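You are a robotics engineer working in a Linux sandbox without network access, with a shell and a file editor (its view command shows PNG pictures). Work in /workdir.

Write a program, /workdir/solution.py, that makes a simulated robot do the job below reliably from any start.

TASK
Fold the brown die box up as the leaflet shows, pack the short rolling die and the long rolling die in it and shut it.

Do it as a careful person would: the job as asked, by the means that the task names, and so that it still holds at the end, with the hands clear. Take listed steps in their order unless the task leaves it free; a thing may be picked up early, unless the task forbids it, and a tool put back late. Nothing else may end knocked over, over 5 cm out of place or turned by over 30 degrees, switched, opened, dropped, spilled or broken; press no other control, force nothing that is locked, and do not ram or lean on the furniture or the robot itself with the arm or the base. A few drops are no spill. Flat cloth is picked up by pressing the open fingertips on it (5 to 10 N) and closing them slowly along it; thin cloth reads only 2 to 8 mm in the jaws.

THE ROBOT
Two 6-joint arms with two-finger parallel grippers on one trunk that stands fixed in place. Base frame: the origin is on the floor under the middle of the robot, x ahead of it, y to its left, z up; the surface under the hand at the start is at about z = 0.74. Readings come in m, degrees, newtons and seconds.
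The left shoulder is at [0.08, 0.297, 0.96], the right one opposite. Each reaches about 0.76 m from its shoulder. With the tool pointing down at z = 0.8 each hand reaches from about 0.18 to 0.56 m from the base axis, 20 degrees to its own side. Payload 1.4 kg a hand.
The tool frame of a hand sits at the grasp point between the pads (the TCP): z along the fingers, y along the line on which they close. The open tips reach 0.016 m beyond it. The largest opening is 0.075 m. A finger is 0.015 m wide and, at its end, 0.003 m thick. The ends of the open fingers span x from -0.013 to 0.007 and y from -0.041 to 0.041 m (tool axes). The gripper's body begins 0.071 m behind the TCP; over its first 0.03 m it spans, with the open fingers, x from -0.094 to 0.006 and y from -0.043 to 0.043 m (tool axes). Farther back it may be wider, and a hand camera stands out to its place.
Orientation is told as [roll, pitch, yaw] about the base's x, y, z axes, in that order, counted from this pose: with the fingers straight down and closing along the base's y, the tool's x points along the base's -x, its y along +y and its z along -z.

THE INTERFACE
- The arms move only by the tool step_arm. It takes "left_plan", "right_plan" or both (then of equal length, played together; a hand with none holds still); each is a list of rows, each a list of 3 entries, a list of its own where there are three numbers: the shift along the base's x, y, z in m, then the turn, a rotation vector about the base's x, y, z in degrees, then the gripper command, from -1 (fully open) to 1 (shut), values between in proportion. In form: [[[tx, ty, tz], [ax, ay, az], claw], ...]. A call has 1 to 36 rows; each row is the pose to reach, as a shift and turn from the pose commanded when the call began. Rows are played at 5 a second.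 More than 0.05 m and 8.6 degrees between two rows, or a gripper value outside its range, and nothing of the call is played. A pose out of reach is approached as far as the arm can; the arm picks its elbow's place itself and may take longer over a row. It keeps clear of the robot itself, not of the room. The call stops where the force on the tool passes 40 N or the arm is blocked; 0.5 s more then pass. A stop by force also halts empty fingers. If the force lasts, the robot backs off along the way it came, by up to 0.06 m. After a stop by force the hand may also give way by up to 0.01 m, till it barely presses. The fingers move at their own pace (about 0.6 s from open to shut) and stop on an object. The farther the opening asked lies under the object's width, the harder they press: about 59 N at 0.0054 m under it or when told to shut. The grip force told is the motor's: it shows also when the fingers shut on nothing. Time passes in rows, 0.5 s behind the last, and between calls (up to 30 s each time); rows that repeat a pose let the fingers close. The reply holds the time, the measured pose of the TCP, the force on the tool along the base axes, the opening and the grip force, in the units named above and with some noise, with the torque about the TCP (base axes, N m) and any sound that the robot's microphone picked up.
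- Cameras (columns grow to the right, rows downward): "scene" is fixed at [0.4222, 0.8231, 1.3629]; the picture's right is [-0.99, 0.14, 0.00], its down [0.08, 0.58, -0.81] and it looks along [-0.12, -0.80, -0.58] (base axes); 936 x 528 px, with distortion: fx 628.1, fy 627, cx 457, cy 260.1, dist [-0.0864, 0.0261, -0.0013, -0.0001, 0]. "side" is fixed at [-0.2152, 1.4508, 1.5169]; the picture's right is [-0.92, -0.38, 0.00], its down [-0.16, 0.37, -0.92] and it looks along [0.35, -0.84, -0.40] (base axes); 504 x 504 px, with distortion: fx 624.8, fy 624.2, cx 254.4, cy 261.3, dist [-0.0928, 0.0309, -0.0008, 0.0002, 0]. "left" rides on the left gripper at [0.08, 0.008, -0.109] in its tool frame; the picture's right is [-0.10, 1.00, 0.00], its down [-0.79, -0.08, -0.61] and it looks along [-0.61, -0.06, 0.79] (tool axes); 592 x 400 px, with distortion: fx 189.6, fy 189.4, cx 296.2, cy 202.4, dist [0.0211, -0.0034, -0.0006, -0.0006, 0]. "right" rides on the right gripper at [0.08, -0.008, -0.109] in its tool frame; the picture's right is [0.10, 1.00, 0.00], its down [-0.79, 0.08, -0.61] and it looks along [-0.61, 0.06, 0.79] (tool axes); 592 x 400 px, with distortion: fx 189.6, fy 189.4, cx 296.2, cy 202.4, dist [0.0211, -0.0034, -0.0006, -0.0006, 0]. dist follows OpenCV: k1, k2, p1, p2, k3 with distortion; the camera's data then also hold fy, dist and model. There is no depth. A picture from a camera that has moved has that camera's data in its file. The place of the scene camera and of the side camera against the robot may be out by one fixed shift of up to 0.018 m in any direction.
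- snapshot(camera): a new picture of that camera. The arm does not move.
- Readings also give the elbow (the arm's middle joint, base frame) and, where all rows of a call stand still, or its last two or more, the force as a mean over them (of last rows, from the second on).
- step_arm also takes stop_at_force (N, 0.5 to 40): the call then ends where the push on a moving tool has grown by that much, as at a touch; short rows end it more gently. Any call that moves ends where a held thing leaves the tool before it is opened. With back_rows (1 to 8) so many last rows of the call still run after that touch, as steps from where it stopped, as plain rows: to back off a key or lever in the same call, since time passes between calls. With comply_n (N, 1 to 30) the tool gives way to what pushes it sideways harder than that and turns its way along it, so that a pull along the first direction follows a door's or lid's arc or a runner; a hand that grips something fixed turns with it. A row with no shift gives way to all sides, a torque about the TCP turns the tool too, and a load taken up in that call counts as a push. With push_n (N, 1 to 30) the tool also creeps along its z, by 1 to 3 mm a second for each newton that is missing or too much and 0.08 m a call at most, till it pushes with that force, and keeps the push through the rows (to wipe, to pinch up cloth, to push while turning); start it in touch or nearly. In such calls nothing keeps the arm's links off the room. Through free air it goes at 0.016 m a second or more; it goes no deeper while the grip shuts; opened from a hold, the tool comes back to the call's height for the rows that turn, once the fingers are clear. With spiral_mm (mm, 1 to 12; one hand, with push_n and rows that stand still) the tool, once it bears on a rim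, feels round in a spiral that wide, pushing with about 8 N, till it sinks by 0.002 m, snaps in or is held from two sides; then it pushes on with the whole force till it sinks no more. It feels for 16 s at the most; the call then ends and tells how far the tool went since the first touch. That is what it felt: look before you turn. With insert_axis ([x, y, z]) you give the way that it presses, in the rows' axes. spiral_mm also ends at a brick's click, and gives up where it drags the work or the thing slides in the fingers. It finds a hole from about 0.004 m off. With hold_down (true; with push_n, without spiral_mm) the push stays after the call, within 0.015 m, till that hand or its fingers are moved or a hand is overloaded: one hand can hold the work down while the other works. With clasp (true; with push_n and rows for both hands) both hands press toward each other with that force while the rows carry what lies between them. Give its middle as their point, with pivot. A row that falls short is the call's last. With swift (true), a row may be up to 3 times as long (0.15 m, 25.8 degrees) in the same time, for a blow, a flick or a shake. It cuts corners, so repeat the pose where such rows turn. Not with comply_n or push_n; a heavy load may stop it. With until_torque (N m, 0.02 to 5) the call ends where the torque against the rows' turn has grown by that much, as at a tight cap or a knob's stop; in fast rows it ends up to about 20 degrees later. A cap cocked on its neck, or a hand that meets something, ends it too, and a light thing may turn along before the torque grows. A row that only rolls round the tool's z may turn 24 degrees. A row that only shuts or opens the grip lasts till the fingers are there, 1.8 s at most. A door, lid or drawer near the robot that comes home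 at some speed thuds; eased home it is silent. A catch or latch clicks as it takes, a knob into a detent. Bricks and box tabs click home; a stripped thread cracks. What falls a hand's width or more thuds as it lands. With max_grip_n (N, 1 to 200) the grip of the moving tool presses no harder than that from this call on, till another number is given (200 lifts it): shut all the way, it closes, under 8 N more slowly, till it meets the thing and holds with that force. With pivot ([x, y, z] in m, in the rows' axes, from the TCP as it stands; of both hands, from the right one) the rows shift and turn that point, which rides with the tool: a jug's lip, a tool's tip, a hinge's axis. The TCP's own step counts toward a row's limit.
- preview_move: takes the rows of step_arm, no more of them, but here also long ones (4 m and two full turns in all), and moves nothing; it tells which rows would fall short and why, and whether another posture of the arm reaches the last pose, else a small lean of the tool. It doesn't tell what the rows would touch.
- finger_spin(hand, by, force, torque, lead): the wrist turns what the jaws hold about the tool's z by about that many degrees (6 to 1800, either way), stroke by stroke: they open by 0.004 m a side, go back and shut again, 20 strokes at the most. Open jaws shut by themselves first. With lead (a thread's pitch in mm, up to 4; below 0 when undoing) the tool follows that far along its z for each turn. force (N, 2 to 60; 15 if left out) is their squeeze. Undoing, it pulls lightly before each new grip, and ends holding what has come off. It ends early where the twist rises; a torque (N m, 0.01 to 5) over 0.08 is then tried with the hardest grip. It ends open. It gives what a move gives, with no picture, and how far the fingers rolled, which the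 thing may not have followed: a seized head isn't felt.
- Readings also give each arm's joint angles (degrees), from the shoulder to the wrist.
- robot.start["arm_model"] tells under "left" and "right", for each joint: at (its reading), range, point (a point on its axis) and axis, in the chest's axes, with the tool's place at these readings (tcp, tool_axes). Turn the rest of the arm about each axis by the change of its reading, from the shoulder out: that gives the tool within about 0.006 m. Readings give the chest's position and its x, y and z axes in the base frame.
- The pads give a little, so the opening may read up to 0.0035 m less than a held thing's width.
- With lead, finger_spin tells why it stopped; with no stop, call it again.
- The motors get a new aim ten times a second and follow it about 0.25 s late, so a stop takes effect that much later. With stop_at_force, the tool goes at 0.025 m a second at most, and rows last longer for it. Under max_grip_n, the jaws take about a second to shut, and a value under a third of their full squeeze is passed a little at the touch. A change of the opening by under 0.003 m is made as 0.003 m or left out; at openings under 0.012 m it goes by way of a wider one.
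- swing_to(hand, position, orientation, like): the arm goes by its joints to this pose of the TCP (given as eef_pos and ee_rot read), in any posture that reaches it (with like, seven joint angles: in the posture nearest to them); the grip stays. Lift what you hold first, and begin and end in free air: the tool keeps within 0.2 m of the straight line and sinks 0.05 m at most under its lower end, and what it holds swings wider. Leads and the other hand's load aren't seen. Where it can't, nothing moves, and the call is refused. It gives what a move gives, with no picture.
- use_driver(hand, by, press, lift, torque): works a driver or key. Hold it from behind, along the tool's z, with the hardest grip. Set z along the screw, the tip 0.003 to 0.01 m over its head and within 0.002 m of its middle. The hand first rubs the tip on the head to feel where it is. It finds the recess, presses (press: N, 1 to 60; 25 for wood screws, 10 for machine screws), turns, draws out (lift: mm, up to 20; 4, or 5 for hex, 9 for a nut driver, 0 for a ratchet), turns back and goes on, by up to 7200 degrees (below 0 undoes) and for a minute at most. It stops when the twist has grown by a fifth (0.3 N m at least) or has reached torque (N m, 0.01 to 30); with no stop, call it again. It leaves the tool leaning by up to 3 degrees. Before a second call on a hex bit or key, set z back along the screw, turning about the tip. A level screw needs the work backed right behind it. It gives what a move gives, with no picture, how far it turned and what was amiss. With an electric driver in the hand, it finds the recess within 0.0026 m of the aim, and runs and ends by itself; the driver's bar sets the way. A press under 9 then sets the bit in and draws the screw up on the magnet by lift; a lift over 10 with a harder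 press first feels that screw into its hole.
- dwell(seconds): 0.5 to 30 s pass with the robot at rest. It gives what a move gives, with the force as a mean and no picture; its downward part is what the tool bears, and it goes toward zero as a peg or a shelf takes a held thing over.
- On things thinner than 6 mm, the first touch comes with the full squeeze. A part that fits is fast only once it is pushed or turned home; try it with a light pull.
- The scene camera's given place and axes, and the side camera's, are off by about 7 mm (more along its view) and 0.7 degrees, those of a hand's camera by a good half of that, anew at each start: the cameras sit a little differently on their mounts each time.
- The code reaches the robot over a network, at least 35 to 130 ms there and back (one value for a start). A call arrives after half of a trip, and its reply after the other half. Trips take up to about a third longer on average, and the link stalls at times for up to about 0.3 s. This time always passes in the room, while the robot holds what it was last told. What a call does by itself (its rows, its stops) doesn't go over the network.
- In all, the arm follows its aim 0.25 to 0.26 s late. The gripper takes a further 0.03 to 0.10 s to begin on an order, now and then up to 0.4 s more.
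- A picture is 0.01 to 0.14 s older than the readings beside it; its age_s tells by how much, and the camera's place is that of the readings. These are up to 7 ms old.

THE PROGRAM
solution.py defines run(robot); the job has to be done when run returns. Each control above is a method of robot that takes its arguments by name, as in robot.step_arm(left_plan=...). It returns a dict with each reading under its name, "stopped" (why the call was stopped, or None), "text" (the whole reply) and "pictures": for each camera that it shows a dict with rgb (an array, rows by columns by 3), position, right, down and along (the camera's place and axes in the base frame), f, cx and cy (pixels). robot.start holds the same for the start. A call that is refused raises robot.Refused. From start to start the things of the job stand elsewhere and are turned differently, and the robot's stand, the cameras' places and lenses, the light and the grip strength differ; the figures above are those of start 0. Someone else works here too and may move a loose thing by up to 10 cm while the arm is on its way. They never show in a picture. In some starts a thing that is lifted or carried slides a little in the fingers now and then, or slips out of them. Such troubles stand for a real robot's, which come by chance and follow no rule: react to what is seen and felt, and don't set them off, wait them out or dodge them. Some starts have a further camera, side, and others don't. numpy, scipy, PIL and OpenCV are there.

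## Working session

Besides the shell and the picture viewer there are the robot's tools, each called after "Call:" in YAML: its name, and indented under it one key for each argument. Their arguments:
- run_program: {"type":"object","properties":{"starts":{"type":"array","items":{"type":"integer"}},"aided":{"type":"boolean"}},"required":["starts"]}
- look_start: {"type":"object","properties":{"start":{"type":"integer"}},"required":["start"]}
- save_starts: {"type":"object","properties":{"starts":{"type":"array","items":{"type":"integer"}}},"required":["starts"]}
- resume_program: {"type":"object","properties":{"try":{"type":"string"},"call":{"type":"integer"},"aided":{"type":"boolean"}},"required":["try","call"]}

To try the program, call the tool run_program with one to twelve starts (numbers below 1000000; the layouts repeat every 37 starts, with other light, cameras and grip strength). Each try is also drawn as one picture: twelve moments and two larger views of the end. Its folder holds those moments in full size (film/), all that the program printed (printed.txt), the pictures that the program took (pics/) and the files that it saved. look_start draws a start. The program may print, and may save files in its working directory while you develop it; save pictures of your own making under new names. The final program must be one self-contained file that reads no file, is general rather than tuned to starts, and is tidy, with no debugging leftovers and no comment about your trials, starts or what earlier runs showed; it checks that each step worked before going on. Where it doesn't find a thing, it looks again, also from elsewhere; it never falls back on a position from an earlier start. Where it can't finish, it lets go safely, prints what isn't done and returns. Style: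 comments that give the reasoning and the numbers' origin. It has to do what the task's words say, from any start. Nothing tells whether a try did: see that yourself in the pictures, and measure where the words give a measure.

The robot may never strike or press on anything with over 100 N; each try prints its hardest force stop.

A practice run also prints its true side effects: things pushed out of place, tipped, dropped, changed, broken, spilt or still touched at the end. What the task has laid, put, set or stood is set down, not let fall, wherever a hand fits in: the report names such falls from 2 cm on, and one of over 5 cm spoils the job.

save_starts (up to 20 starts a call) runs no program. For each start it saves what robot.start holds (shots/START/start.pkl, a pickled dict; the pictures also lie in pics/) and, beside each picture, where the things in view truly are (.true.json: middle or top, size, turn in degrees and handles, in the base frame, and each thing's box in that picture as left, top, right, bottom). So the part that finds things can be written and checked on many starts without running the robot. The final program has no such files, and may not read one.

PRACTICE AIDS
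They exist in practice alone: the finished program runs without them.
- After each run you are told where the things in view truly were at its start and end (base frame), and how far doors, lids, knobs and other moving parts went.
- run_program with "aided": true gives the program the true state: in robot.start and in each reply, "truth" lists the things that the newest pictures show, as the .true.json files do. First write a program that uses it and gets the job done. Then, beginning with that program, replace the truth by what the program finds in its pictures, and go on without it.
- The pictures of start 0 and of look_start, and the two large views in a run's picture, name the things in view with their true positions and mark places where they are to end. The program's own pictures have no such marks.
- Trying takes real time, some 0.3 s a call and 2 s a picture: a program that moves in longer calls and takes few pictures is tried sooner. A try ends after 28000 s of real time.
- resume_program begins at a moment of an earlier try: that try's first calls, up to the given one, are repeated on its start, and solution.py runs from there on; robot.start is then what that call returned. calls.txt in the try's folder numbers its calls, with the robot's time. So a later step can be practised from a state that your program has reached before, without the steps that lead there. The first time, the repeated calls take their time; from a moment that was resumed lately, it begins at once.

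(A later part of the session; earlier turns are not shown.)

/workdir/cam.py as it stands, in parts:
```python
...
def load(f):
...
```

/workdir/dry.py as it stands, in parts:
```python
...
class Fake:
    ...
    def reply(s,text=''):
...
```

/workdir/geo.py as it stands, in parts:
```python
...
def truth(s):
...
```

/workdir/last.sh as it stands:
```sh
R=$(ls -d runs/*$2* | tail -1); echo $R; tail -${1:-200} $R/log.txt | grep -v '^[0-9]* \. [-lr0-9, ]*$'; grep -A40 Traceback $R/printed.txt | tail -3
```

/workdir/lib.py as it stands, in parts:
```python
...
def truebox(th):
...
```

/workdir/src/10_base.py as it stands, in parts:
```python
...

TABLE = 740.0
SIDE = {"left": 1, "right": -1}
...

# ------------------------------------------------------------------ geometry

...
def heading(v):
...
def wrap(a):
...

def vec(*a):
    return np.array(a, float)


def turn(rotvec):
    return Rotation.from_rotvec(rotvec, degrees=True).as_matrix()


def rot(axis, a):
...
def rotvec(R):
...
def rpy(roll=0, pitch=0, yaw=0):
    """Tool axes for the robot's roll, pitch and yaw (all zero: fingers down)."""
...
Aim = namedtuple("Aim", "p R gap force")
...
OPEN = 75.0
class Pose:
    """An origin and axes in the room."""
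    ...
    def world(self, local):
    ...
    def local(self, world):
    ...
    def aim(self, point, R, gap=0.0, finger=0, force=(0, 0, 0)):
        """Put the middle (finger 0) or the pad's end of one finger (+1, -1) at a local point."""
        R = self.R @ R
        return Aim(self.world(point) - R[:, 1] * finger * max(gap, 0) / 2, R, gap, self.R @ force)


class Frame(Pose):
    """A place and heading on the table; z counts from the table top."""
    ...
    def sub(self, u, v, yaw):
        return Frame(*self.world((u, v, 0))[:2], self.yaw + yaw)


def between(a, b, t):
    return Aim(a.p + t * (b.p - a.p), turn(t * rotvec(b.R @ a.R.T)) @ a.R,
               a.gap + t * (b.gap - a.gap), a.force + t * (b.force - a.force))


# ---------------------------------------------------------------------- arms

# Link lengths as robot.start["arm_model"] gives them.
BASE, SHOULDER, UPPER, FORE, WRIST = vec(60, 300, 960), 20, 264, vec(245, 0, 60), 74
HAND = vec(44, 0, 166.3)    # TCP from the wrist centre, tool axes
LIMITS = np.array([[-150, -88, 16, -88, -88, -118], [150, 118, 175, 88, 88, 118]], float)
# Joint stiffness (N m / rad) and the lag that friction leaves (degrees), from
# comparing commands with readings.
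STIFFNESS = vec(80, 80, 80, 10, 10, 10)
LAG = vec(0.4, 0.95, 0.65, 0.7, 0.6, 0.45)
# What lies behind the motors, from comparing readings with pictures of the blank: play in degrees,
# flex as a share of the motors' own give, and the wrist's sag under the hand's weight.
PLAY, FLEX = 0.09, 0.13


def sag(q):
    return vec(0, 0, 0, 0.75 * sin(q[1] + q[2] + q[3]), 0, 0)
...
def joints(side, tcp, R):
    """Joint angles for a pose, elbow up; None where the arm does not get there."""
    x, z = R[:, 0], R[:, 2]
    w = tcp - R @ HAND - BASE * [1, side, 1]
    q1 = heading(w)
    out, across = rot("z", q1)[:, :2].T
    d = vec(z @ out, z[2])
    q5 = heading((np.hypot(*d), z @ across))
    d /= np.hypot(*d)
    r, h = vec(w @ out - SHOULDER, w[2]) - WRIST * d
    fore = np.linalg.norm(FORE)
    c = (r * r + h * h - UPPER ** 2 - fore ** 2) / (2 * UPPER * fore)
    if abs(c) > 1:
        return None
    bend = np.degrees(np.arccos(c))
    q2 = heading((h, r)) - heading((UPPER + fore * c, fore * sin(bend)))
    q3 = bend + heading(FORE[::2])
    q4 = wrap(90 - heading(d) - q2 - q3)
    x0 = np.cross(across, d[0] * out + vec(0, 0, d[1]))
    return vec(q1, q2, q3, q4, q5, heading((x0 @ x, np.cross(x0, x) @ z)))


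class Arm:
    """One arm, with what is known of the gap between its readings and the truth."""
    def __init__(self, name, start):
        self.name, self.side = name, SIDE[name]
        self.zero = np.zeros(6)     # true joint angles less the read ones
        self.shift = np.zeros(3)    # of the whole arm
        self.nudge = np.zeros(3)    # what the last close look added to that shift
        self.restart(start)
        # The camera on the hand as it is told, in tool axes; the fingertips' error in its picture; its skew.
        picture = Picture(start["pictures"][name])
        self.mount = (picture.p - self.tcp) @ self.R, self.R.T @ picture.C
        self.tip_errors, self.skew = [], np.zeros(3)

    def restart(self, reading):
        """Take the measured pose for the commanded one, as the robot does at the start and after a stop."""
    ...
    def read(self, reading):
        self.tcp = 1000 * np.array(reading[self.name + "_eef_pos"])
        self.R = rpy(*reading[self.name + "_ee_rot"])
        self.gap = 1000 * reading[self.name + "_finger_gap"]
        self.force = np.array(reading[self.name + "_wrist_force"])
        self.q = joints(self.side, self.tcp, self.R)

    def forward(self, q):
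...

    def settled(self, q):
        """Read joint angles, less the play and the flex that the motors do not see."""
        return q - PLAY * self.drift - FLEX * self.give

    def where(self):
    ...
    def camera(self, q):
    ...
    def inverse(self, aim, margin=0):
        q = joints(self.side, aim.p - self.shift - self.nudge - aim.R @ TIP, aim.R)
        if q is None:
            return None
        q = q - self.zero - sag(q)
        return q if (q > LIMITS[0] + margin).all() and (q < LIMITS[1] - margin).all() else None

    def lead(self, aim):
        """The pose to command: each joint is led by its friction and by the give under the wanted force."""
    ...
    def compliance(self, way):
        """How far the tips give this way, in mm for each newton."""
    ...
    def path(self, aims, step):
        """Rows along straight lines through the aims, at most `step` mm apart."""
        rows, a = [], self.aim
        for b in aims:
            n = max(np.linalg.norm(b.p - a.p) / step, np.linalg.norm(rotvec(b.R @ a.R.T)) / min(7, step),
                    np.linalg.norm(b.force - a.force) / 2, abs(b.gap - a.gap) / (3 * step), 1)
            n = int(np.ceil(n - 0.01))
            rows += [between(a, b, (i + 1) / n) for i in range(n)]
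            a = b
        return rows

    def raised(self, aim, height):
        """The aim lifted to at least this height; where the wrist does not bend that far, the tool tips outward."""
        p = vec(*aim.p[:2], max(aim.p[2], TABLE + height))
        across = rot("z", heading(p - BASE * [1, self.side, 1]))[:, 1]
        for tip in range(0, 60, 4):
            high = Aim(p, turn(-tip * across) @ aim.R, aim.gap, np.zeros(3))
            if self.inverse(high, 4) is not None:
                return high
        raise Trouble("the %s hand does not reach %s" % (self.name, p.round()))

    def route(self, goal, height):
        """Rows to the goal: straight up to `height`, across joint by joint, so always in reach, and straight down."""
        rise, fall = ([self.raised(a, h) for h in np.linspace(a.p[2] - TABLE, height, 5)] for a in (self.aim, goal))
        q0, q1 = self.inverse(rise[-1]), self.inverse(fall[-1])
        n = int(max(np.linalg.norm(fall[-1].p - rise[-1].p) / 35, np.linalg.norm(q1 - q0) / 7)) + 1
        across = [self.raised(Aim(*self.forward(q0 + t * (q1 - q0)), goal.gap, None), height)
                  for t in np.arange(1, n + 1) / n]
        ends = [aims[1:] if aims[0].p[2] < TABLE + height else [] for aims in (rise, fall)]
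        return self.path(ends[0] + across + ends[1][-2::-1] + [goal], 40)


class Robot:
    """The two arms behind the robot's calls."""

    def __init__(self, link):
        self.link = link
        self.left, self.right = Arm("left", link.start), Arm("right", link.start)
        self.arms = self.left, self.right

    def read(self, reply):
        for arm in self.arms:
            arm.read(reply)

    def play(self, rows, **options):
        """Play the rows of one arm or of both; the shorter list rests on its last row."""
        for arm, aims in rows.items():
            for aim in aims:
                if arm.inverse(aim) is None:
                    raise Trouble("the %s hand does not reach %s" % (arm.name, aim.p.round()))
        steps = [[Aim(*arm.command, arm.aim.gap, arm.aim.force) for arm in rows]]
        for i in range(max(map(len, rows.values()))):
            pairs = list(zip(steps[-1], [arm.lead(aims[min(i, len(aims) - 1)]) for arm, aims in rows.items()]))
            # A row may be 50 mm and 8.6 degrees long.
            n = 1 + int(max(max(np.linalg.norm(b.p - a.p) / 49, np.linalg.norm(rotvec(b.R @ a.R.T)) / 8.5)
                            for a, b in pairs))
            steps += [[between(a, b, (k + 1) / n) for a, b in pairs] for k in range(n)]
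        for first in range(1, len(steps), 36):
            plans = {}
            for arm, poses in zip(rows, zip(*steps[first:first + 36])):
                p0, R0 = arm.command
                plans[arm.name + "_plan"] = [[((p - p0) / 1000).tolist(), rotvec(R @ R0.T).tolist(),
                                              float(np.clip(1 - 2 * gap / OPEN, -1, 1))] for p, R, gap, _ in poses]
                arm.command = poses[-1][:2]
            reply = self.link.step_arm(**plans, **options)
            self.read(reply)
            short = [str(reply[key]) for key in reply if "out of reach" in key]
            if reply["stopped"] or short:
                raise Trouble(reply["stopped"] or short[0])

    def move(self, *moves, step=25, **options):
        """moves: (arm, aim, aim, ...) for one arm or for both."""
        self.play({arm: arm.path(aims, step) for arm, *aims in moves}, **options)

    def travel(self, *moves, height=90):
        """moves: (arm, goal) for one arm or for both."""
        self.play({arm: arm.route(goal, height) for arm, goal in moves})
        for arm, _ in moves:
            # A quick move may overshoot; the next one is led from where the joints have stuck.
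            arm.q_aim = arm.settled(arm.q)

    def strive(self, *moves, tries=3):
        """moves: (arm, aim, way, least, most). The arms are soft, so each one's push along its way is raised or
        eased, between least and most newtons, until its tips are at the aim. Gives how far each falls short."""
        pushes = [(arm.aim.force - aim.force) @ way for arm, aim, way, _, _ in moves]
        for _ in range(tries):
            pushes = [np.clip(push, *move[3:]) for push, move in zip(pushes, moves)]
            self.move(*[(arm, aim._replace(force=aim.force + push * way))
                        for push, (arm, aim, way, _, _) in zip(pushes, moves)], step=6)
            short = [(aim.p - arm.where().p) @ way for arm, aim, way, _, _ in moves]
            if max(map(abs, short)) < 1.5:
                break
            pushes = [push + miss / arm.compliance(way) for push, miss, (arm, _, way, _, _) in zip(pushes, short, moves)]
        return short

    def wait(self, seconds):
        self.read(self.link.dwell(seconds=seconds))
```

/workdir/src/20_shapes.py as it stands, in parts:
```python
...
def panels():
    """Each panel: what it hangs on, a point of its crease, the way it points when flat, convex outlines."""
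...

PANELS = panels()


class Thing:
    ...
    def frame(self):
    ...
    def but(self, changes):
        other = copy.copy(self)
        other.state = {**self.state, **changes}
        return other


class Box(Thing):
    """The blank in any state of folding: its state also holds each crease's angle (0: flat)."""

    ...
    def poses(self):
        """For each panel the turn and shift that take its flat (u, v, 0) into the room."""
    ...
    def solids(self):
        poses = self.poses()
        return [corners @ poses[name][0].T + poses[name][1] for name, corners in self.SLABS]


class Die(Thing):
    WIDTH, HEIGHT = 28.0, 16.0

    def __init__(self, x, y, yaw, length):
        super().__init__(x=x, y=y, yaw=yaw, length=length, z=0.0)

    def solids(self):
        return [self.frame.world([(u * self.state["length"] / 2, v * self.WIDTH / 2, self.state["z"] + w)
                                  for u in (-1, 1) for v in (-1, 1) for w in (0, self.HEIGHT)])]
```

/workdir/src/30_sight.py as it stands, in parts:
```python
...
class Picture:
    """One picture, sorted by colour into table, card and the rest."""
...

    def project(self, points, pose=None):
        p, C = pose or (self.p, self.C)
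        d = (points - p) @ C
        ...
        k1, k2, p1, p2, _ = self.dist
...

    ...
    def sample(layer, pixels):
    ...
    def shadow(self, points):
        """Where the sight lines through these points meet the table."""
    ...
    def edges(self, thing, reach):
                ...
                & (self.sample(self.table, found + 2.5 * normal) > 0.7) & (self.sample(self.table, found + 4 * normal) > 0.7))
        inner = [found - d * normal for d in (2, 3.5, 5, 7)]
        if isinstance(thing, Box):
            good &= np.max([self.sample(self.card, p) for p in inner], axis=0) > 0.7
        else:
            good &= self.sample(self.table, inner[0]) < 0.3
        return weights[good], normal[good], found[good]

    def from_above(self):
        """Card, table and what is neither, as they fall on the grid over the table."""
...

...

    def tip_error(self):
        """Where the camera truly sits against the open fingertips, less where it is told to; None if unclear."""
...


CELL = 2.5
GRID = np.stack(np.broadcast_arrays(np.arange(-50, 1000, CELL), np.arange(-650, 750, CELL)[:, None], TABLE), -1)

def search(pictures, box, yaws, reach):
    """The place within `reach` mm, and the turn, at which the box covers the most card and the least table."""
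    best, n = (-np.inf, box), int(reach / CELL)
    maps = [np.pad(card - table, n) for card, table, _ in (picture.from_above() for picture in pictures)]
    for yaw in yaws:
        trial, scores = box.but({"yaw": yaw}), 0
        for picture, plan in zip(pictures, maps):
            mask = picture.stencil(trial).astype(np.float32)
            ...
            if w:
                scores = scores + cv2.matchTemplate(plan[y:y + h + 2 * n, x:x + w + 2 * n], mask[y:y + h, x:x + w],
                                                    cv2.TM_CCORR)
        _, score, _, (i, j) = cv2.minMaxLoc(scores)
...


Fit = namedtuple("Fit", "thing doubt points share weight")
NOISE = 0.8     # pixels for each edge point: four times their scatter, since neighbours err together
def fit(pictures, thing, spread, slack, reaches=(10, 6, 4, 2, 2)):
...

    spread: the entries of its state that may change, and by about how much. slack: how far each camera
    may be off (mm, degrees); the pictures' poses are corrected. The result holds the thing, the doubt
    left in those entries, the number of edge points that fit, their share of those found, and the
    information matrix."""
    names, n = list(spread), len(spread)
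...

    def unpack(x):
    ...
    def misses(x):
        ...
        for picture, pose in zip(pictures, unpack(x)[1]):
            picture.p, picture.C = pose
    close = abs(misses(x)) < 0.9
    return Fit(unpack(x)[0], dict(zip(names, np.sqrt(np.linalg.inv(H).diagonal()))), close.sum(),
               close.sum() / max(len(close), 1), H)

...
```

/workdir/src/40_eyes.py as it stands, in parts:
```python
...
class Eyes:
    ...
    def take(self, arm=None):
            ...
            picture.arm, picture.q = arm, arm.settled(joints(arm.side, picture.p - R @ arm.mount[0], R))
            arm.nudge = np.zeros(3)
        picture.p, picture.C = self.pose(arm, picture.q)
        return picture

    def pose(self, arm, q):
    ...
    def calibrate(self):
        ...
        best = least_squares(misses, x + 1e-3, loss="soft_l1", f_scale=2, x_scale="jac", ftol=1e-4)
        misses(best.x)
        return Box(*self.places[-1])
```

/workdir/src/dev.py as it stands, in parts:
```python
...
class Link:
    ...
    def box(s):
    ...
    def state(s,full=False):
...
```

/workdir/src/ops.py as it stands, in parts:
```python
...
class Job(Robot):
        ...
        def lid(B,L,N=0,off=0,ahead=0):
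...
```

View /workdir/v/a.png

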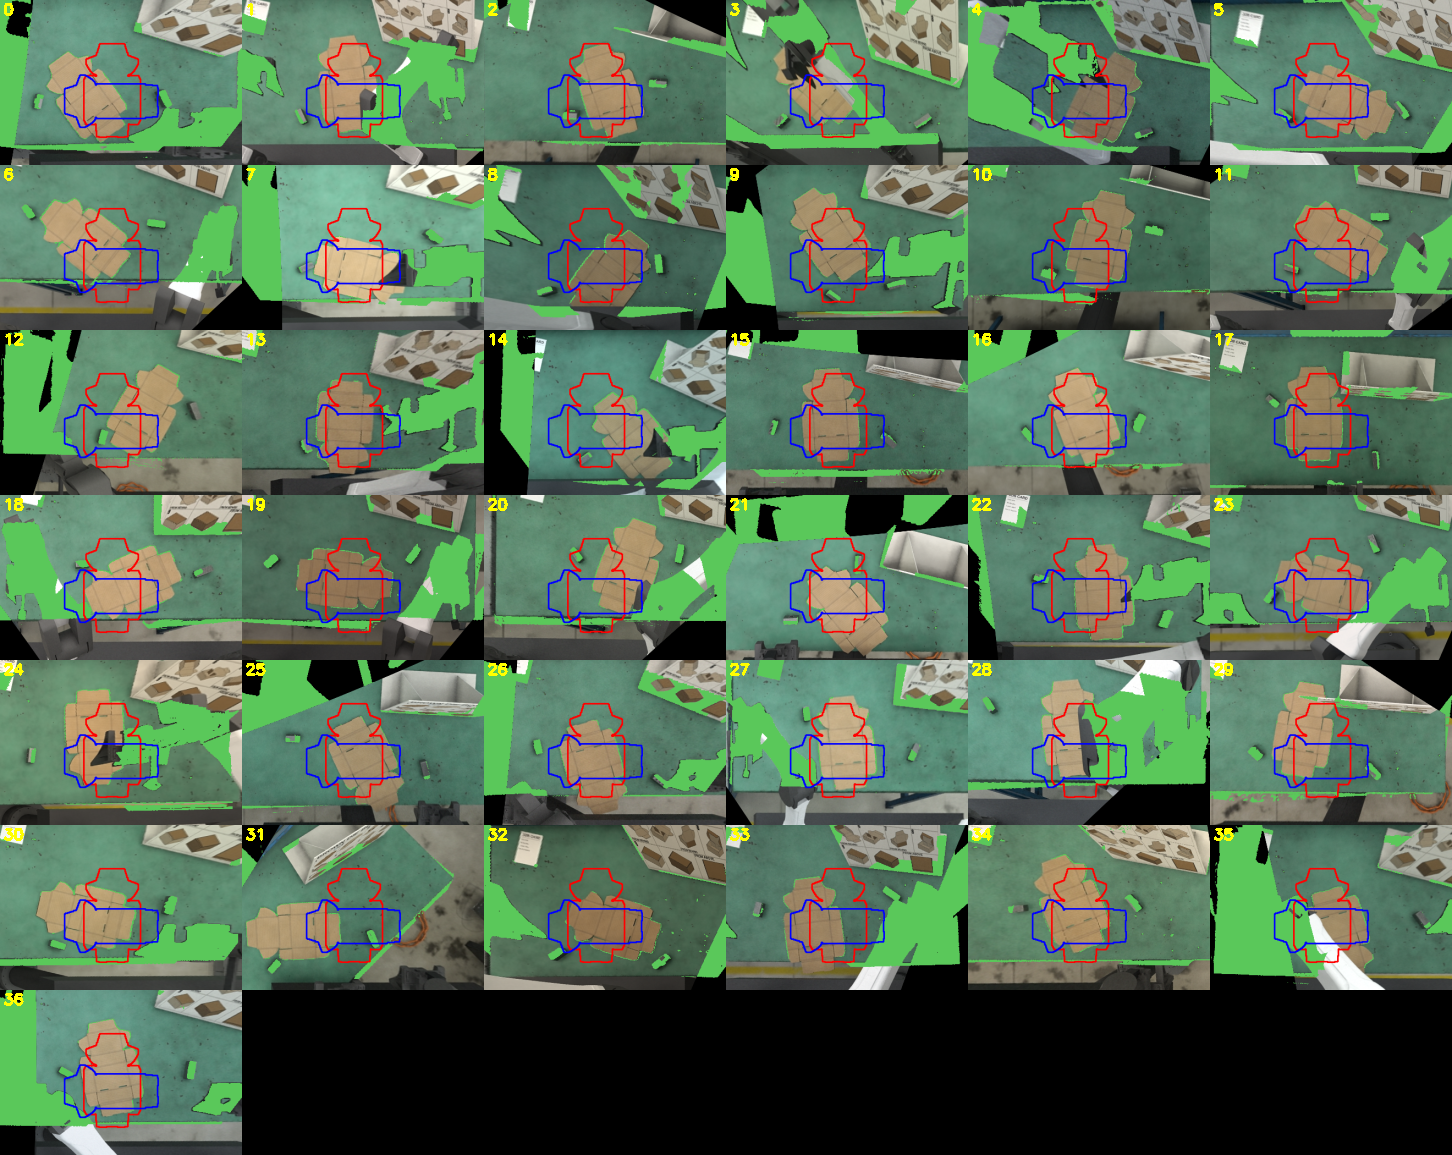

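```bash
cd /workdir; grep -h "look\|cal " runs/02[1-9]*/log.txt runs/03*/log.txt | cut -c1-130 | tail -32; sh last.sh 70 038 | cut -c1-170; sh last.sh 60 039 | cut -c1-150
```

```text
   look 316 0.97 err  l[0.8, 0.2, 0.0] r[-0.9, -0.3, -1.3]
   look 284 1.00 err  l[0.3, -0.8, -1.8] r[-0.4, 0.8, -0.9]
   look 286 0.99 err  l[0.2, -0.5, 0.0] r[-0.4, 0.8, -0.9]
   look 373 0.93 err x+2 Rb+2 l[0.6, -1.9, 2.0] r[-0.6, 2.1, 1.3]
   look 331 0.91 err  l[1.2, 0.9, 0.4] r[-1.1, -0.9, -1.1]
   look 306 0.92 err x+3 Lf+4 Lb+5 l[0.8, -0.4, -0.4] r[-0.9, 0.4, -0.7]
   look 304 0.94 err x+4 Lf+4 Lb+5 Rs-2 Rf+6 Rb+8 l[0.8, -0.4, -0.4] r[-0.2, -0.2, 0.6]
   look 363 0.89 err x+3 Lf+2 Lb+4 Rf+3 Rb+8 l[0.6, -2.8, 2.4] r[-0.7, 2.9, 1.7]
   look 297 0.91 err x+3 y-2 Lb+5 Rs+2 Rf+6 Rb+7 l[0.5, -0.4, -0.5] r[-0.6, 0.7, 0.9]
   look 157 0.95 err x+3 T+3 I-3 Lb+4 Rb+4 l[-0.0, 0.3, 0.9] r[-0.7, 2.9, 1.7]
   look 129 0.98 err T+3 I-3 Fl-2 Lb+4 Rb+4 l[0.2, 0.2, 1.9] r[-0.7, 2.9, 1.7]
   look 202 0.94 err x+2 y+2 T+3 I-3 B-2 Lid+2 Ls+2 Lb+4 Rb+4 l[0.0, 0.0, 2.2] r[-0.7, 2.9, 1.7]
   look 205 0.98 err x+2 y+3 F+2 T+2 I-2 Lid+2 Lw+7 Lb+5 Rs+2 Rb+4 l[0.0, 0.0, 2.4] r[-0.7, 2.9, 1.7]
   look 136 0.91 err x+4 Lw+7 Lb+7 Rw+2 Rb+4 l[0.1, 0.0, -0.9] r[-0.7, 2.9, 1.7]
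   look 160 0.98 err x+5 y+4 F-2 B+3 Lid-3 Fl+2 Lw+2 Lb+7 Rw+2 Rb+4 l[0.1, 0.0, -0.9] r[-0.2, 0.3, -0.6]
   look 195 0.98 err x+5 y+3 B+2 Lid-2 Fl+2 Lw+2 Lb+7 Rb+4 l[0.1, 0.0, -0.9] r[0.0, 0.1, -0.1]
   look 120 0.90 err x+4 Lw+7 Lb+7 Rw+2 Rb+4 l[0.1, -0.0, -1.0] r[-0.7, 2.9, 1.7]
   look 179 0.97 err x+5 y+3 B+2 Lid-2 Fl+2 Lw+2 Lb+7 Rw+2 Rb+4 l[0.1, -0.0, -1.0] r[-0.0, 0.4, 0.1]
   look 191 0.97 err x+4 y+4 Fl+2 Lw+2 Lb+7 Rs+2 Rb+13 l[0.1, -0.0, -1.0] r[-0.0, -0.1, -0.4]
   look 0 0.00 err x+44 y-164 F+3 B+5 Lid+2 Lw+7 Lb+4 Rs+2 Rb+4 r[-0.7, 2.9, 1.7]
   look 3 0.75 err x+50 y-172 yaw-4 F+2 B+10 Lid+5 Fl+2 Lw+7 Lb+5 Rs+2 Rb+4 r[-0.0, 0.9, -0.5]
   look 0 0.00 err x+63 y-140 yaw-2 F+2 B+10 Lid+9 Fl+66 Lw+7 Lb+5 Rs+2 Rb+4
   look 96 0.94 err x+4 B-2 Fl+2 Lw+7 Lb+4 Rs+2 Rb+4 l[-0.2, -0.0, -1.4] r[-0.7, 2.9, 1.7]
   look 129 0.96 err x+5 y+4 Fl+3 Lb+4 Rs+2 Rb+4 l[-0.2, -0.0, -1.4] r[-0.0, 0.3, -0.8]
   look 169 0.98 err x+5 y+4 Fl+3 Lb+4 Rs+2 Rb+4 l[-0.2, -0.0, -1.4] r[-0.1, -0.2, -0.5]
   look 145 0.98 err T+3 I-3 Fl-2 Lb+4 Rb+4 l[0.1, 0.3, 1.8] r[-0.7, 2.9, 1.7]
   look 149 0.83 err x+3 y+2 F+2 T+3 I-3 B-7 Lid+10 Ls+2 Lb+4 Rb+4 l[0.0, 0.0, 1.9] r[-0.7, 2.9, 1.7]
   look 205 0.96 err x+3 y+3 F+2 T+2 I-2 B-2 Lid+2 Ls+2 Lw+5 Lb+5 Rs+2 Rb+4 l[0.0, 0.0, 2.4] r[-0.7, 2.9, 1.7]
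   look 126 0.96 err x+3 Ls+2 Lw+5 Lb+4 Rs+2 Rb+4 l[0.0, 0.1, -0.4] r[-0.7, 2.9, 1.7]
   look 128 0.95 err x+4 Lw+5 Lb+5 Rs+3 Rw+2 Rb+5 l[0.0, 0.1, -0.4] r[0.0, -0.1, -1.1]
   look 167 0.97 err x+4 y+2 Fl+2 Lw+5 Lb+5 Rs+3 Rw+2 Rb+5 l[0.0, 0.1, -0.4] r[-0.1, 0.2, -1.3]
   look 167 0.98 err x+4 y+2 Fl+2 Lw+5 Lb+5 Rs+3 Rw+2 Rb+5 l[0.0, 0.1, -0.4] r[-0.1, 0.2, -1.0]
runs/038_start22
138 carry r-1,-2,-1 g8 Ls=89 Rs=89 Lf=90 Rf=90 Lb=86 Rb=86 F=90 T=82 I=98 B=42 Lid=18 Fl=1 @=446,25,1 d111 t0 short=347,418,0 y-179 long=344,-415,0 y0
140 . l-3,0,-4 @=447,25,1 d111 t0
   look 145 0.98 err T+3 I-3 Fl-2 Lb+4 Rb+4 l[0.1, 0.3, 1.8] r[-0.7, 2.9, 1.7]
142 clamp l-2,2,-2 g2 Lid=19 Lw=32 @=447,26,1 d110 t0
gap 2.2
143 wing l1,-1,-3 g2 Lb=85 B=38 Lid=10 Lw=150 Fl=-12 @=446,25,1 d112 t0
145 off l-2,-1,1 Lb=86 B=42 Lw=89 Fl=-1 @=446,25,0 d112 t0
146 carry r-2,2,-2 g8 Lid=16 @=407,17,0 d126 t0
   look 149 0.83 err x+3 y+2 F+2 T+3 I-3 B-7 Lid+10 Ls+2 Lb+4 Rb+4 l[0.0, 0.0, 1.9] r[-0.7, 2.9, 1.7]
149 clamp l-2,0,-1 g2 Lb=85 Lid=23 Rw=32 @=405,18,0 d127 t0
gap 2.2
150 wing l-4,1,-3 g2 B=36 Lid=10 Rw=150 Fl=-4 @=407,22,1 d123 t1
152 off l-1,1,1 Lid=18 Rw=89 Fl=-1 @=407,21,1 d124 t0
153 carry r-4,1,-2 g8 T=83 I=97 @=387,-3,1 d100 t0
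154 . l-1,1,-3 B=37 @=386,-3,1 d100 t0
   look 205 0.96 err x+3 y+3 F+2 T+2 I-2 B-2 Lid+2 Ls+2 Lw+5 Lb+5 Rs+2 Rb+4 l[0.0, 0.0, 2.4] r[-0.7, 2.9, 1.7]
156 clamp l-3,-1,-4 g2 Lid=16 Fl=2 @=386,-2,0 d100 t0
gap 2.2
157 flap l-3,1,2 g2 Lb=83 B=0 Lid=17 Fl=107
158 . Fl=108
159 off l-1,1,-1 Fl=62
161 under l2,-2,21 Lb=87 Rb=87 T=85 I=96 B=54 Lid=-2 Fl=69 @=391,-14,0 d99 t0
162 raise l3,-7,10 Lb=89 Rb=89 B=85 Lid=9 @=391,-13,0 d99 t0
163 . B=87
164 off l-1,0,1 Lb=86 Rb=86 B=44 Lid=8 Fl=62 @=391,-12,0 d99 t0
165 carry r-3,2,-1 g8 T=84 I=97 B=42 Lid=7 @=387,-2,2 d91 t1
166 letgo r0,1,0 I=95 @=387,-1,0 d91 t0
168 . l-4,-2,-4 g28 short=347,414,0 y-179
169 . l-2,-2,-3 g28 short=349,415,41 y-179
170 . l-3,-3,-1 g28 short=362,17,92 y-180
   look 126 0.96 err x+3 Ls+2 Lw+5 Lb+4 Rs+2 Rb+4 l[0.0, 0.1, -0.4] r[-0.7, 2.9, 1.7]
172 in l-4,2,-2 g28 short=360,21,3 y-178
173 . l-4,2,-2 g28 
174 open l1,2,-2 Lb=85 B=41 @=386,0,0 d91 t0 short=360,23,3 y-179
177 . r-3,2,-2 g28 
178 . r-2,2,-3 g28 long=346,-416,40 y0
179 . r-1,0,-3 g28 long=399,-23,91 y2
   look 128 0.95 err x+4 Lw+5 Lb+5 Rs+3 Rw+2 Rb+5 l[0.0, 0.1, -0.4] r[0.0, -0.1, -1.1]
181 in r-3,1,-3 g28 long=395,-20,3 y1
182 open r-1,3,-2 Lid=6 @=387,-5,0 d90 t0 short=360,21,3 y-179
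   look 167 0.97 err x+4 y+2 Fl+2 Lw+5 Lb+5 Rs+3 Rw+2 Rb+5 l[0.0, 0.1, -0.4] r[-0.1, 0.2, -1.3]
185 stop l-2,-1,-1 r0,-2,-3 long=395,-19,3 y1
186 lid1 l-4,-8,10 r-17,-8,-26 Lb=88 Rb=89 B=76 Lid=12
187 lid2 l0,-5,4 Lb=90 Rb=90 B=90 Lid=27 long=395,-20,3 y1
188 lid3 l0,-5,4 Lid=39
189 lid4 l0,-5,5 Lid=47
190 . Lid=48
193 unstop r0,1,0 
194 flap1 l0,-5,5 r0,3,-2 Lid=47 Fl=88
195 flap2 r-1,-3,-3 T=85 I=94 Lid=44 Fl=103 @=387,-7,0 d90 t0 short=360,19,3 y-179 long=395,-22,3 y1
198 tuck l-1,-3,16 r-2,3,-1 Lid=43 Fl=106 @=386,-11,0 d90 t0 short=360,16,3 y-179 long=395,-25,3 y2
200 away l1,-7,6 r-4,-1,-3 Lid=61 Fl=62
201 press l1,-5,3 Lb=89 Rb=89 B=88 Lid=91 Rw=88 Fl=-11 @=386,-7,0 d90 t0 short=358,21,3 y-179 long=394,-20,3 y2
202 . Lw=88 Fl=-12
203 off l-1,-1,-2 Lb=88 Rb=88 B=74 Lid=56 Fl=7 @=386,-6,0 d90 t0 short=359,21,3 y-179 long=394,-20,3 y1
runs/039_start22
   look 167 0.98 err x+4 y+2 Fl+2 Lw+5 Lb+5 Rs+3 Rw+2 Rb+5 l[0.0, 0.1, -0.4] r[-0.1, 0.2, -1.0]
184 . l-4,-2,-2 r-3,0,-1 Ls=89 Rs=89 Lf=90 Rf=90 Lb=85 Rb=86 F=90 T=84 I=95 B=41 Lid=6 Lw=89 Rw=89 Fl=62 @=387,-5,0 d90 t0 short=360,21,3 y-179 long=3
185 stop l-2,-1,0 r-1,0,-2 short=360,22,3 y-179 long=395,-19,3 y1
186 lid1 l-1,-4,3 Rb=89 B=76 Lid=14
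187 lid2 l-1,-1,-2 r-1,0,-2 Lb=90 Rb=90 B=90 Lid=29
188 lid3 l-1,0,-2 Lid=41
189 lid4 l-1,0,-2 Lid=53
190 . l-1,0,-2 Lid=54
193 unstop r1,-2,-2 Fl=64
194 flap l-1,-2,0 r1,3,-7 Lid=53 Fl=83
[np.float64(-1.5812415833126472), np.float64(-2.9671720883412918)] [-0.0, -3.6, 0.1] [0.0, 2.0, -2.0]
197 flap l-1,-3,0 r1,1,-5 Fl=94
[np.float64(-1.9388918101574004), np.float64(-1.8349667627777486)] [-0.0, -3.6, 0.1] [0.0, 2.0, -0.8]
200 flap l0,-3,0 r0,0,-4 Fl=100
[np.float64(-1.8987641549015724), np.float64(0.352719990953612)] [-0.0, -3.6, 0.1] [0.0, 2.1, 0.0]
203 flap l0,-3,0 r0,-2,-4 Fl=106 short=360,21,3 y-179
204 . l0,-3,0 r0,-1,-4 Fl=108
[np.float64(-1.8748955413749018), np.float64(1.1265989828220502)] [-0.0, -3.6, 0.1] [0.0, 2.7, 0.0]
208 tuck l0,-3,7 Fl=112 @=387,-7,0 d89 t0 short=361,19,3 y-180 long=395,-22,3 y1
210 . l0,-5,5 Lid=56 Fl=114
[np.float64(1.862331847647772)] [-0.0, -5.3, -3.6]
211 tuck l0,-6,4 Lid=63 Fl=117 @=387,-8,0 d89 t0
[np.float64(1.1818196071021339)] [-0.0, -4.8, -3.8]
212 tuck l0,-5,7 Lid=66 Fl=115
213 . l0,-6,1 B=88 Lid=74 Fl=112
[np.float64(-1.117678726283672)] [-0.0, -4.7, -5.3]
214 away l0,-5,-2 r0,-1,-2 Lb=89 B=86 Lid=80 Fl=95
215 press l-1,-2,-3 B=87 Lid=88 Fl=91
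[np.float64(-3.8136622860646456)] [-0.0, -0.3, -2.2]
218 press l-1,-1,0 Lb=90 B=88 Lid=91 Rw=88 Fl=88
[np.float64(0.1935222314754126)] [-0.0, -0.0, -2.2]
219 press l-1,-3,-2 Ls=90 Lid=96 Fl=84
221 off l-1,1,-2 
```

```bash
cd /workdir; cp -r src old/src_ctx6; python3 - <<'E'
import re
s=open('src/10_base.py').read()
head,rest=s.split('TABLE = 740.0',1)
open('src/00_head.py','w').write('''"""Folds the die box from its flat blank, packs both rolling dies and shuts the lid.

Lengths are in mm, angles in degrees, forces in N. The arms are soft and their readings are off, so the flat
blank first serves as a target to calibrate them. From then on each move is an aim for the fingertips together
with the force that they are to exert. A model of the box is laid on new pictures before and after each fold;
a step that has not worked is tried again from what is then seen.
"""
import copy
import itertools
from collections import namedtuple
from functools import partial

import cv2
import numpy as np
from scipy.ndimage import map_coordinates
from scipy.optimize import least_squares
from scipy.spatial.transform import Rotation

TABLE = 740.0
SIDE = {"left": 1, "right": -1}


class Trouble(Exception):
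    """A step did not work."""


def expect(condition, otherwise):
    if not condition:
        raise Trouble(otherwise)
''')
s=s[s.index('# ------------------------------------------------------------------ geometry'):]
s=s.replace('''def vec(*a):
    return np.array(a, float)
''','''def vec(*a):
    return np.array(a, float)


def apart(a, b):
    return np.linalg.norm(a.p - b.p)
''')
s=s.replace('''        return Aim(self.world(point) - R[:, 1] * finger * max(gap, 0) / 2, R, gap, self.R @ force)
''','''        return Aim(self.world(point) - R[:, 1] * finger * gap / 2, R, gap, self.R @ force)

    def ride(self, aim, other):
        """Where the aim gets to if it is fixed to this pose and the pose moves to the other."""
        return aim._replace(p=other.world(self.local(aim.p)), R=other.R @ self.R.T @ aim.R)
''')
s=s.replace('''        return Frame(*self.world((u, v, 0))[:2], self.yaw + yaw)
''','''        return Frame(*self.world((u, v, 0))[:2], self.yaw + yaw)

    def toward(self, other, steps):
        return [Frame(*(self.p + t * (other.p - self.p))[:2], self.yaw + t * wrap(other.yaw - self.yaw))
                for t in np.linspace(0, 1, steps)]


ROOM = Frame(0, 0, 0)


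def up(aim, height):
    """The aim lifted, and without force."""
    return aim._replace(p=aim.p + vec(0, 0, height), force=np.zeros(3))


def drawn(aim, length):
    """The aim drawn back along the fingers, and without force."""
    return aim._replace(p=aim.p - length * aim.R[:, 2], force=np.zeros(3))


def swung(aim, pivot, rotation):
    R = turn(rotation)
    return aim._replace(p=pivot + R @ (aim.p - pivot), R=R @ aim.R)
''')
s=s.replace('"""Joint angles for a pose, elbow up; None where the arm does not get there."""','"""Joint angles for a pose, elbow up; beyond the reach the elbow comes out past its limits."""')
s=s.replace('''    c = (r * r + h * h - UPPER ** 2 - fore ** 2) / (2 * UPPER * fore)
    if abs(c) > 1:
        return None
''','''    c = np.clip((r * r + h * h - UPPER ** 2 - fore ** 2) / (2 * UPPER * fore), -1, 1)
''')
s=s.replace('''        if q is None:
            return None
        q = q - self.zero - sag(q)''','''        q = q - self.zero - sag(q)''')
s=s.replace('''        self.restart(start)
''','''        self.restart(start)
        self.lost = False           # whether a stop has left the commanded pose in doubt
        self.base = BASE * [1, self.side, 1]
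        self.rest = ROOM.aim((280, 370 * self.side, 200), rpy(0, 0, 20 * self.side), OPEN)
''')
s=s.replace("heading(p - BASE * [1, self.side, 1])","heading(p - self.base)")
s=s.replace("        self.force = np.array(reading[self.name + \"_wrist_force\"])\n","")
s=s.replace('''    def settled(self, q):''','''    def renew(self):
        """After the calibration has changed, the same joint angles mean another aim."""
        self.aim = Aim(*self.forward(self.q_aim), self.aim.gap, self.aim.force)

    def settled(self, q):''')
s=s[:s.index('class Robot:')]+'''class Robot:
    """The two arms behind the robot's calls."""

    def __init__(self, link):
        self.link = link
        self.left, self.right = Arm("left", link.start), Arm("right", link.start)
        self.arms = self.left, self.right
        self.reply, self.heard = link.start, ""

    def other(self, arm):
        return self.left if arm is self.right else self.right

    def call(self, control, **arguments):
        try:
            self.reply = getattr(self.link, control)(**arguments)
        except self.link.Refused as refusal:
            raise Trouble(refusal) from refusal
        for arm in self.arms:
            arm.read(self.reply)
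        self.heard += str(self.reply.get("heard") or "")

    def play(self, rows, **options):
        """Play the rows of one arm or of both; the shorter list rests on its last row."""
        for arm, aims in rows.items():
            for aim in aims:
                expect(arm.inverse(aim) is not None, "the %s hand does not reach %s" % (arm.name, aim.p.round()))
        steps = [[Aim(*arm.command, arm.aim.gap, arm.aim.force) for arm in rows]]
        for i in range(max(map(len, rows.values()))):
            pairs = list(zip(steps[-1], [arm.lead(aims[min(i, len(aims) - 1)]) for arm, aims in rows.items()]))
            # A row may be 50 mm and 8.6 degrees long, and a call 36 rows.
            n = 1 + int(max(max(apart(a, b) / 49, np.linalg.norm(rotvec(b.R @ a.R.T)) / 8.5) for a, b in pairs))
            steps += [[between(a, b, (k + 1) / n) for a, b in pairs] for k in range(n)]
        try:
            for first in range(1, len(steps), 36):
                self.send(dict(zip(rows, zip(*steps[first:first + 36]))), options)
        except Trouble:
            for arm in rows:
                arm.aim = arm.where()._replace(gap=arm.aim.gap)
            raise

    def send(self, poses, options):
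        plans = {arm.name + "_plan": [[((p - arm.command[0]) / 1000).tolist(), rotvec(R @ arm.command[1].T).tolist(),
                                       float(np.clip(1 - 2 * gap / OPEN, -1, 1))] for p, R, gap, _ in rows]
                 for arm, rows in poses.items()}
        self.call("step_arm", **plans, **options)
        stop = self.reply["stopped"] or next((key for key in self.reply if "out of reach" in key), None)
        for arm, rows in poses.items():
            arm.command = rows[-1][:2]
            if stop:
                arm.restart(self.reply)
                arm.lost = True
        expect(not stop, stop)

    def move(self, *moves, step=25, **options):
        """moves: (arm, aim, aim, ...) for one arm or for both."""
        self.play({arm: arm.path(aims, step) for arm, *aims in moves}, **options)

    def travel(self, *moves, height=90):
        """moves: (arm, goal) for one arm or for both."""
        self.play({arm: arm.route(goal, height) for arm, goal in moves})
        for arm, _ in moves:
            # A quick move may overshoot; the next one is led from where the joints have stuck.
            arm.q_aim = arm.settled(arm.q)

    def regain(self, arm):
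        """Rows count from the commanded pose, which a stop leaves unknown; a swing sets it anew."""
        position, orientation = vec(300, 370 * arm.side, TABLE + 220), [0, 0, 20 * arm.side]
        self.call("swing_to", hand=arm.name, position=(position / 1000).tolist(), orientation=orientation,
                  like=list(self.link.start[arm.name + "_joint angles"]))
        arm.restart(self.reply)
        arm.command, arm.lost = (position, rpy(*orientation)), False

    def strive(self, *moves, tries=3):
        """moves: (arm, aim, way, least, most). The arms are soft, so each one's push along its way is raised or
        eased, between least and most newtons, until its tips are at the aim. Gives how far each falls short."""
        pushes = [(arm.aim.force - aim.force) @ way for arm, aim, way, _, _ in moves]
        for _ in range(tries):
            pushes = [np.clip(push, *move[3:]) for push, move in zip(pushes, moves)]
            self.move(*[(arm, aim._replace(force=aim.force + push * way))
                        for push, (arm, aim, way, _, _) in zip(pushes, moves)], step=6)
            short = [(aim.p - arm.where().p) @ way for arm, aim, way, _, _ in moves]
            if max(map(abs, short)) < 1.5:
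                break
            pushes = [push + miss / arm.compliance(way) for push, miss, (arm, _, way, _, _) in zip(pushes, short, moves)]
        return short

    def wait(self, seconds):
        self.call("dwell", seconds=seconds)
'''
s=s.replace("np.linalg.norm(b.p - a.p) / step","apart(a, b) / step").replace("np.linalg.norm(fall[-1].p - rise[-1].p) / 35","apart(rise[-1], fall[-1]) / 35")
open('src/10_base.py','w').write(s)

s=open('src/20_shapes.py').read()
s=s.replace('''        other.state = {**self.state, **changes}
        return other
''','''        other.state = {**self.state, **changes}
        return other

    def at(self, frame):
        return self.but({"x": frame.p[0], "y": frame.p[1], "yaw": frame.yaw})
''')
s=s.replace('''        return [corners @ poses[name][0].T + poses[name][1] for name, corners in self.SLABS]
''','''        return [corners @ poses[name][0].T + poses[name][1] for name, corners in self.SLABS]

    def grip(self, name, point, way, camera, gap=0.0):
        """An aim with a finger on either face of a panel. The point (u, v, w) and the way that the fingers point
        are those of the flat blank; `camera` is 1 for the hand's camera to the left of that way, else -1."""
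        R, t = self.poses()[name]
        z, x = rot("z", way)[:, 0], camera * rot("z", way)[:, 1]
        return Pose(t, R).aim(point, np.array([x, np.cross(z, x), z]).T, gap)
''')
s=s[:s.index('class Die(Thing)')]+'''class Die(Thing):
    WIDTH, HEIGHT = 28.0, 16.0

    def __init__(self, x, y, yaw, length):
        super().__init__(x=x, y=y, yaw=yaw, length=length)

    def solids(self):
        return [self.frame.world([(u * self.state["length"] / 2, v * self.WIDTH / 2, w)
                                  for u in (-1, 1) for v in (-1, 1) for w in (0, self.HEIGHT)])]
'''
s=s.replace("PANELS = panels()\n","PANELS = panels()\nSIDES = \"left side\", \"right side\"\n")
open('src/20_shapes.py','w').write(s)

s=open('src/30_sight.py').read()
s=s.replace('''        inner = [found - d * normal for d in (2, 3.5, 5, 7)]
        if isinstance(thing, Box):
            good &= np.max([self.sample(self.card, p) for p in inner], axis=0) > 0.7
        else:
            good &= self.sample(self.table, inner[0]) < 0.3
''','''        good &= np.max([self.sample(self.card, found - d * normal) for d in (2, 3.5, 5, 7)], axis=0) > 0.7
''')
a=s.index('    def from_above(self):'); b=s.index('    def tip_error(self):')
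s=s[:a]+'''    def spread_out(self, layer, height=0.0, unseen=0.0):
        """A layer of the picture as it falls on the grid at this height over the table."""
        grid = GRID + vec(0, 0, height)
        pixels = self.project(grid).astype(np.float32)
        pixels[(grid - self.p) @ self.C[:, 2] < 20] = -9
        return cv2.remap(layer, pixels, None, cv2.INTER_LINEAR, borderValue=unseen)

    def from_above(self):
        """On the grid: 1 where card is seen, -1 where the table is, else 0."""
        if self.plan is None:
            self.plan = self.spread_out(self.card - self.table)
        return self.plan

    def stencil(self, thing):
        """The grid cells that the thing hides from this camera."""
        return cells(self.shadow(solid) for solid in thing.solids())

    def score(self, thing):
        return float(self.from_above()[self.stencil(thing) > 0].sum())

    def dies(self):
        """Oblongs of a die's size that are neither table nor card. A die's flanks mirror what it lies on,
        so it is its top that shows."""
        steel = self.spread_out(1 - self.card - self.table, Die.HEIGHT, 1) > 0.5
        steel = cv2.morphologyEx(steel.astype(np.uint8), cv2.MORPH_OPEN, disc(5))
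        count, blobs, sizes, _ = cv2.connectedComponentsWithStats(steel)
        found = []
        for i in range(1, count):
            area = sizes[i, cv2.CC_STAT_AREA] * CELL ** 2
            if 1100 < area < 4200:
                points = GRID[blobs == i][:, :2]
                variances, axes = np.linalg.eigh(np.cov(points.T))
                width, length = np.sqrt(12 * variances)
                if 22 < width < 45 and 52 < length < 105 and area > 0.93 * width * length:
                    found.append(Die(*points.mean(0), heading(axes[:, 1]), length))
        return found

'''+s[b:]
s=s.replace('''

def search(pictures''','''

def cells(outlines):
    """The grid cells inside any of these convex outlines."""
    mask = np.zeros(GRID.shape[:2], np.uint8)
    for outline in outlines:
        corners = np.clip((outline[:, :2] - GRID[0, 0, :2]) / CELL, -999, 999)
        cv2.fillConvexPoly(mask, cv2.convexHull((16 * corners).astype(np.int32)), 1, shift=4)
    return mask


def disc(radius):
    return cv2.getStructuringElement(cv2.MORPH_ELLIPSE, (2 * int(radius / CELL) + 1,) * 2)


def distance_from(mask):
    """A function that tells how far a point is from the nearest cell of the mask."""
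    distances = CELL * cv2.distanceTransform((mask == 0).astype(np.uint8), cv2.DIST_L2, 5)
    return lambda p: float(Picture.sample(distances, (p[None, :2] - GRID[0, 0, :2]) / CELL)[0])


def search(pictures''')
s=s.replace("maps = [np.pad(card - table, n) for card, table, _ in (picture.from_above() for picture in pictures)]","maps = [np.pad(picture.from_above(), n) for picture in pictures]")
s=s.replace('''        trial, scores = box.but({"yaw": yaw}), 0
''','''        trial, scores = box.but({"yaw": yaw}), np.zeros((2 * n + 1,) * 2, np.float32)
''').replace('''                scores = scores + cv2.matchTemplate(plan[y:y + h + 2 * n, x:x + w + 2 * n], mask[y:y + h, x:x + w],
                                                    cv2.TM_CCORR)''','''                scores += cv2.matchTemplate(plan[y:y + h + 2 * n, x:x + w + 2 * n], mask[y:y + h, x:x + w], cv2.TM_CCORR)''')
s=s.replace('''Fit = namedtuple("Fit", "thing doubt points share weight")''','''Fit = namedtuple("Fit", "thing points share weight")''')
s=s.replace('''the pictures' poses are corrected. The result holds the thing, the doubt
    left in those entries, the number of edge points that fit, their share of those found, and the
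    information matrix."""''','''the pictures' poses are corrected. The result holds the thing, the number
    of edge points that fit, their share of those found, and the information matrix."""''')
s=s.replace('''    return Fit(unpack(x)[0], dict(zip(names, np.sqrt(np.linalg.inv(H).diagonal()))), close.sum(),
               close.sum() / max(len(close), 1), H)''','''    return Fit(unpack(x)[0], close.sum(), close.sum() / max(len(close), 1), H)''')
s=s.replace("            picture.p, picture.C = pose\n","            picture.place(pose)\n")
s=s.replace('''    def project(self, points''','''    def place(self, pose):
        (self.p, self.C), self.plan = pose, None

    def project(self, points''')
open('src/30_sight.py','w').write(s)

s=open('src/40_eyes.py').read()
s=s.replace('''            arm.nudge = np.zeros(3)
        picture.p, picture.C = self.pose(arm, picture.q)
''','''            arm.nudge = np.zeros(3)
            arm.renew()
        picture.place(self.pose(arm, picture.q))
''')
s=s.replace('''        misses(best.x)
''','''        misses(best.x)
        for arm in arms:
            arm.renew()
''')
open('src/40_eyes.py','w').write(s)
E
python3 - <<'E'
import time
from lib import *
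from geo import truth
o=[]
for s in range(37):
    st=pickle.load(open('shots/%d/start.pkl'%s,'rb')); T=truebox(truth(s)); t=time.time()
    P=[Picture(st['pictures'][c]) for c in('scene','left','right')]
    b=search(P,Box(420,50,0),np.arange(0,360,6),300); c=search(P[:1],Box(420,50,0),np.arange(0,360,6),300)
    o.append('%d:%.0f,%.0f|%.0f,%.0f %.2f'%(s,apart(b.frame,T.frame),wrap(b.state['yaw']-T.state['yaw']),apart(c.frame,T.frame),wrap(c.state['yaw']-T.state['yaw']),P[0].score(c)/P[0].stencil(c).sum()))
print('  '.join(o),time.time()-t)
E
```

```text
0:12,0|24,0 0.92  1:17,-1|1,-1 0.84  2:12,0|14,0 0.88  3:19,1|28,1 0.49  4:11,3|17,3 0.85  5:21,0|26,0 0.95  6:6,1|1,1 0.92  7:18,-3|16,3 0.79  8:10,-5|24,1 0.87  9:16,3|14,3 0.93  10:9,1|9,1 0.97  11:15,1|19,1 0.95  12:23,0|23,0 0.91  13:20,-3|38,-3 0.89  14:26,-2|19,-2 0.76  15:6,2|28,2 0.88  16:2,-2|15,-2 0.90  17:8,-1|9,-1 0.93  18:10,2|6,2 0.96  19:6,0|6,0 0.96  20:20,1|22,1 0.88  21:4,-4|8,2 0.92  22:9,2|7,2 0.92  23:6,4|21,-2 0.91  24:17,-2|21,-2 0.86  25:3,-1|3,-1 0.94  26:4,-4|4,2 0.91  27:27,0|34,0 0.87  28:23,0|29,0 0.70  29:15,-3|14,-3 0.88  30:0,2|21,2 0.96  31:6,3|8,3 0.88  32:24,0|36,0 0.90  33:12,-2|10,-2 0.96  34:38,3|30,3 0.96  35:16,2|14,2 0.58  36:17,2|17,2 0.95 0.44185519218444824
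```

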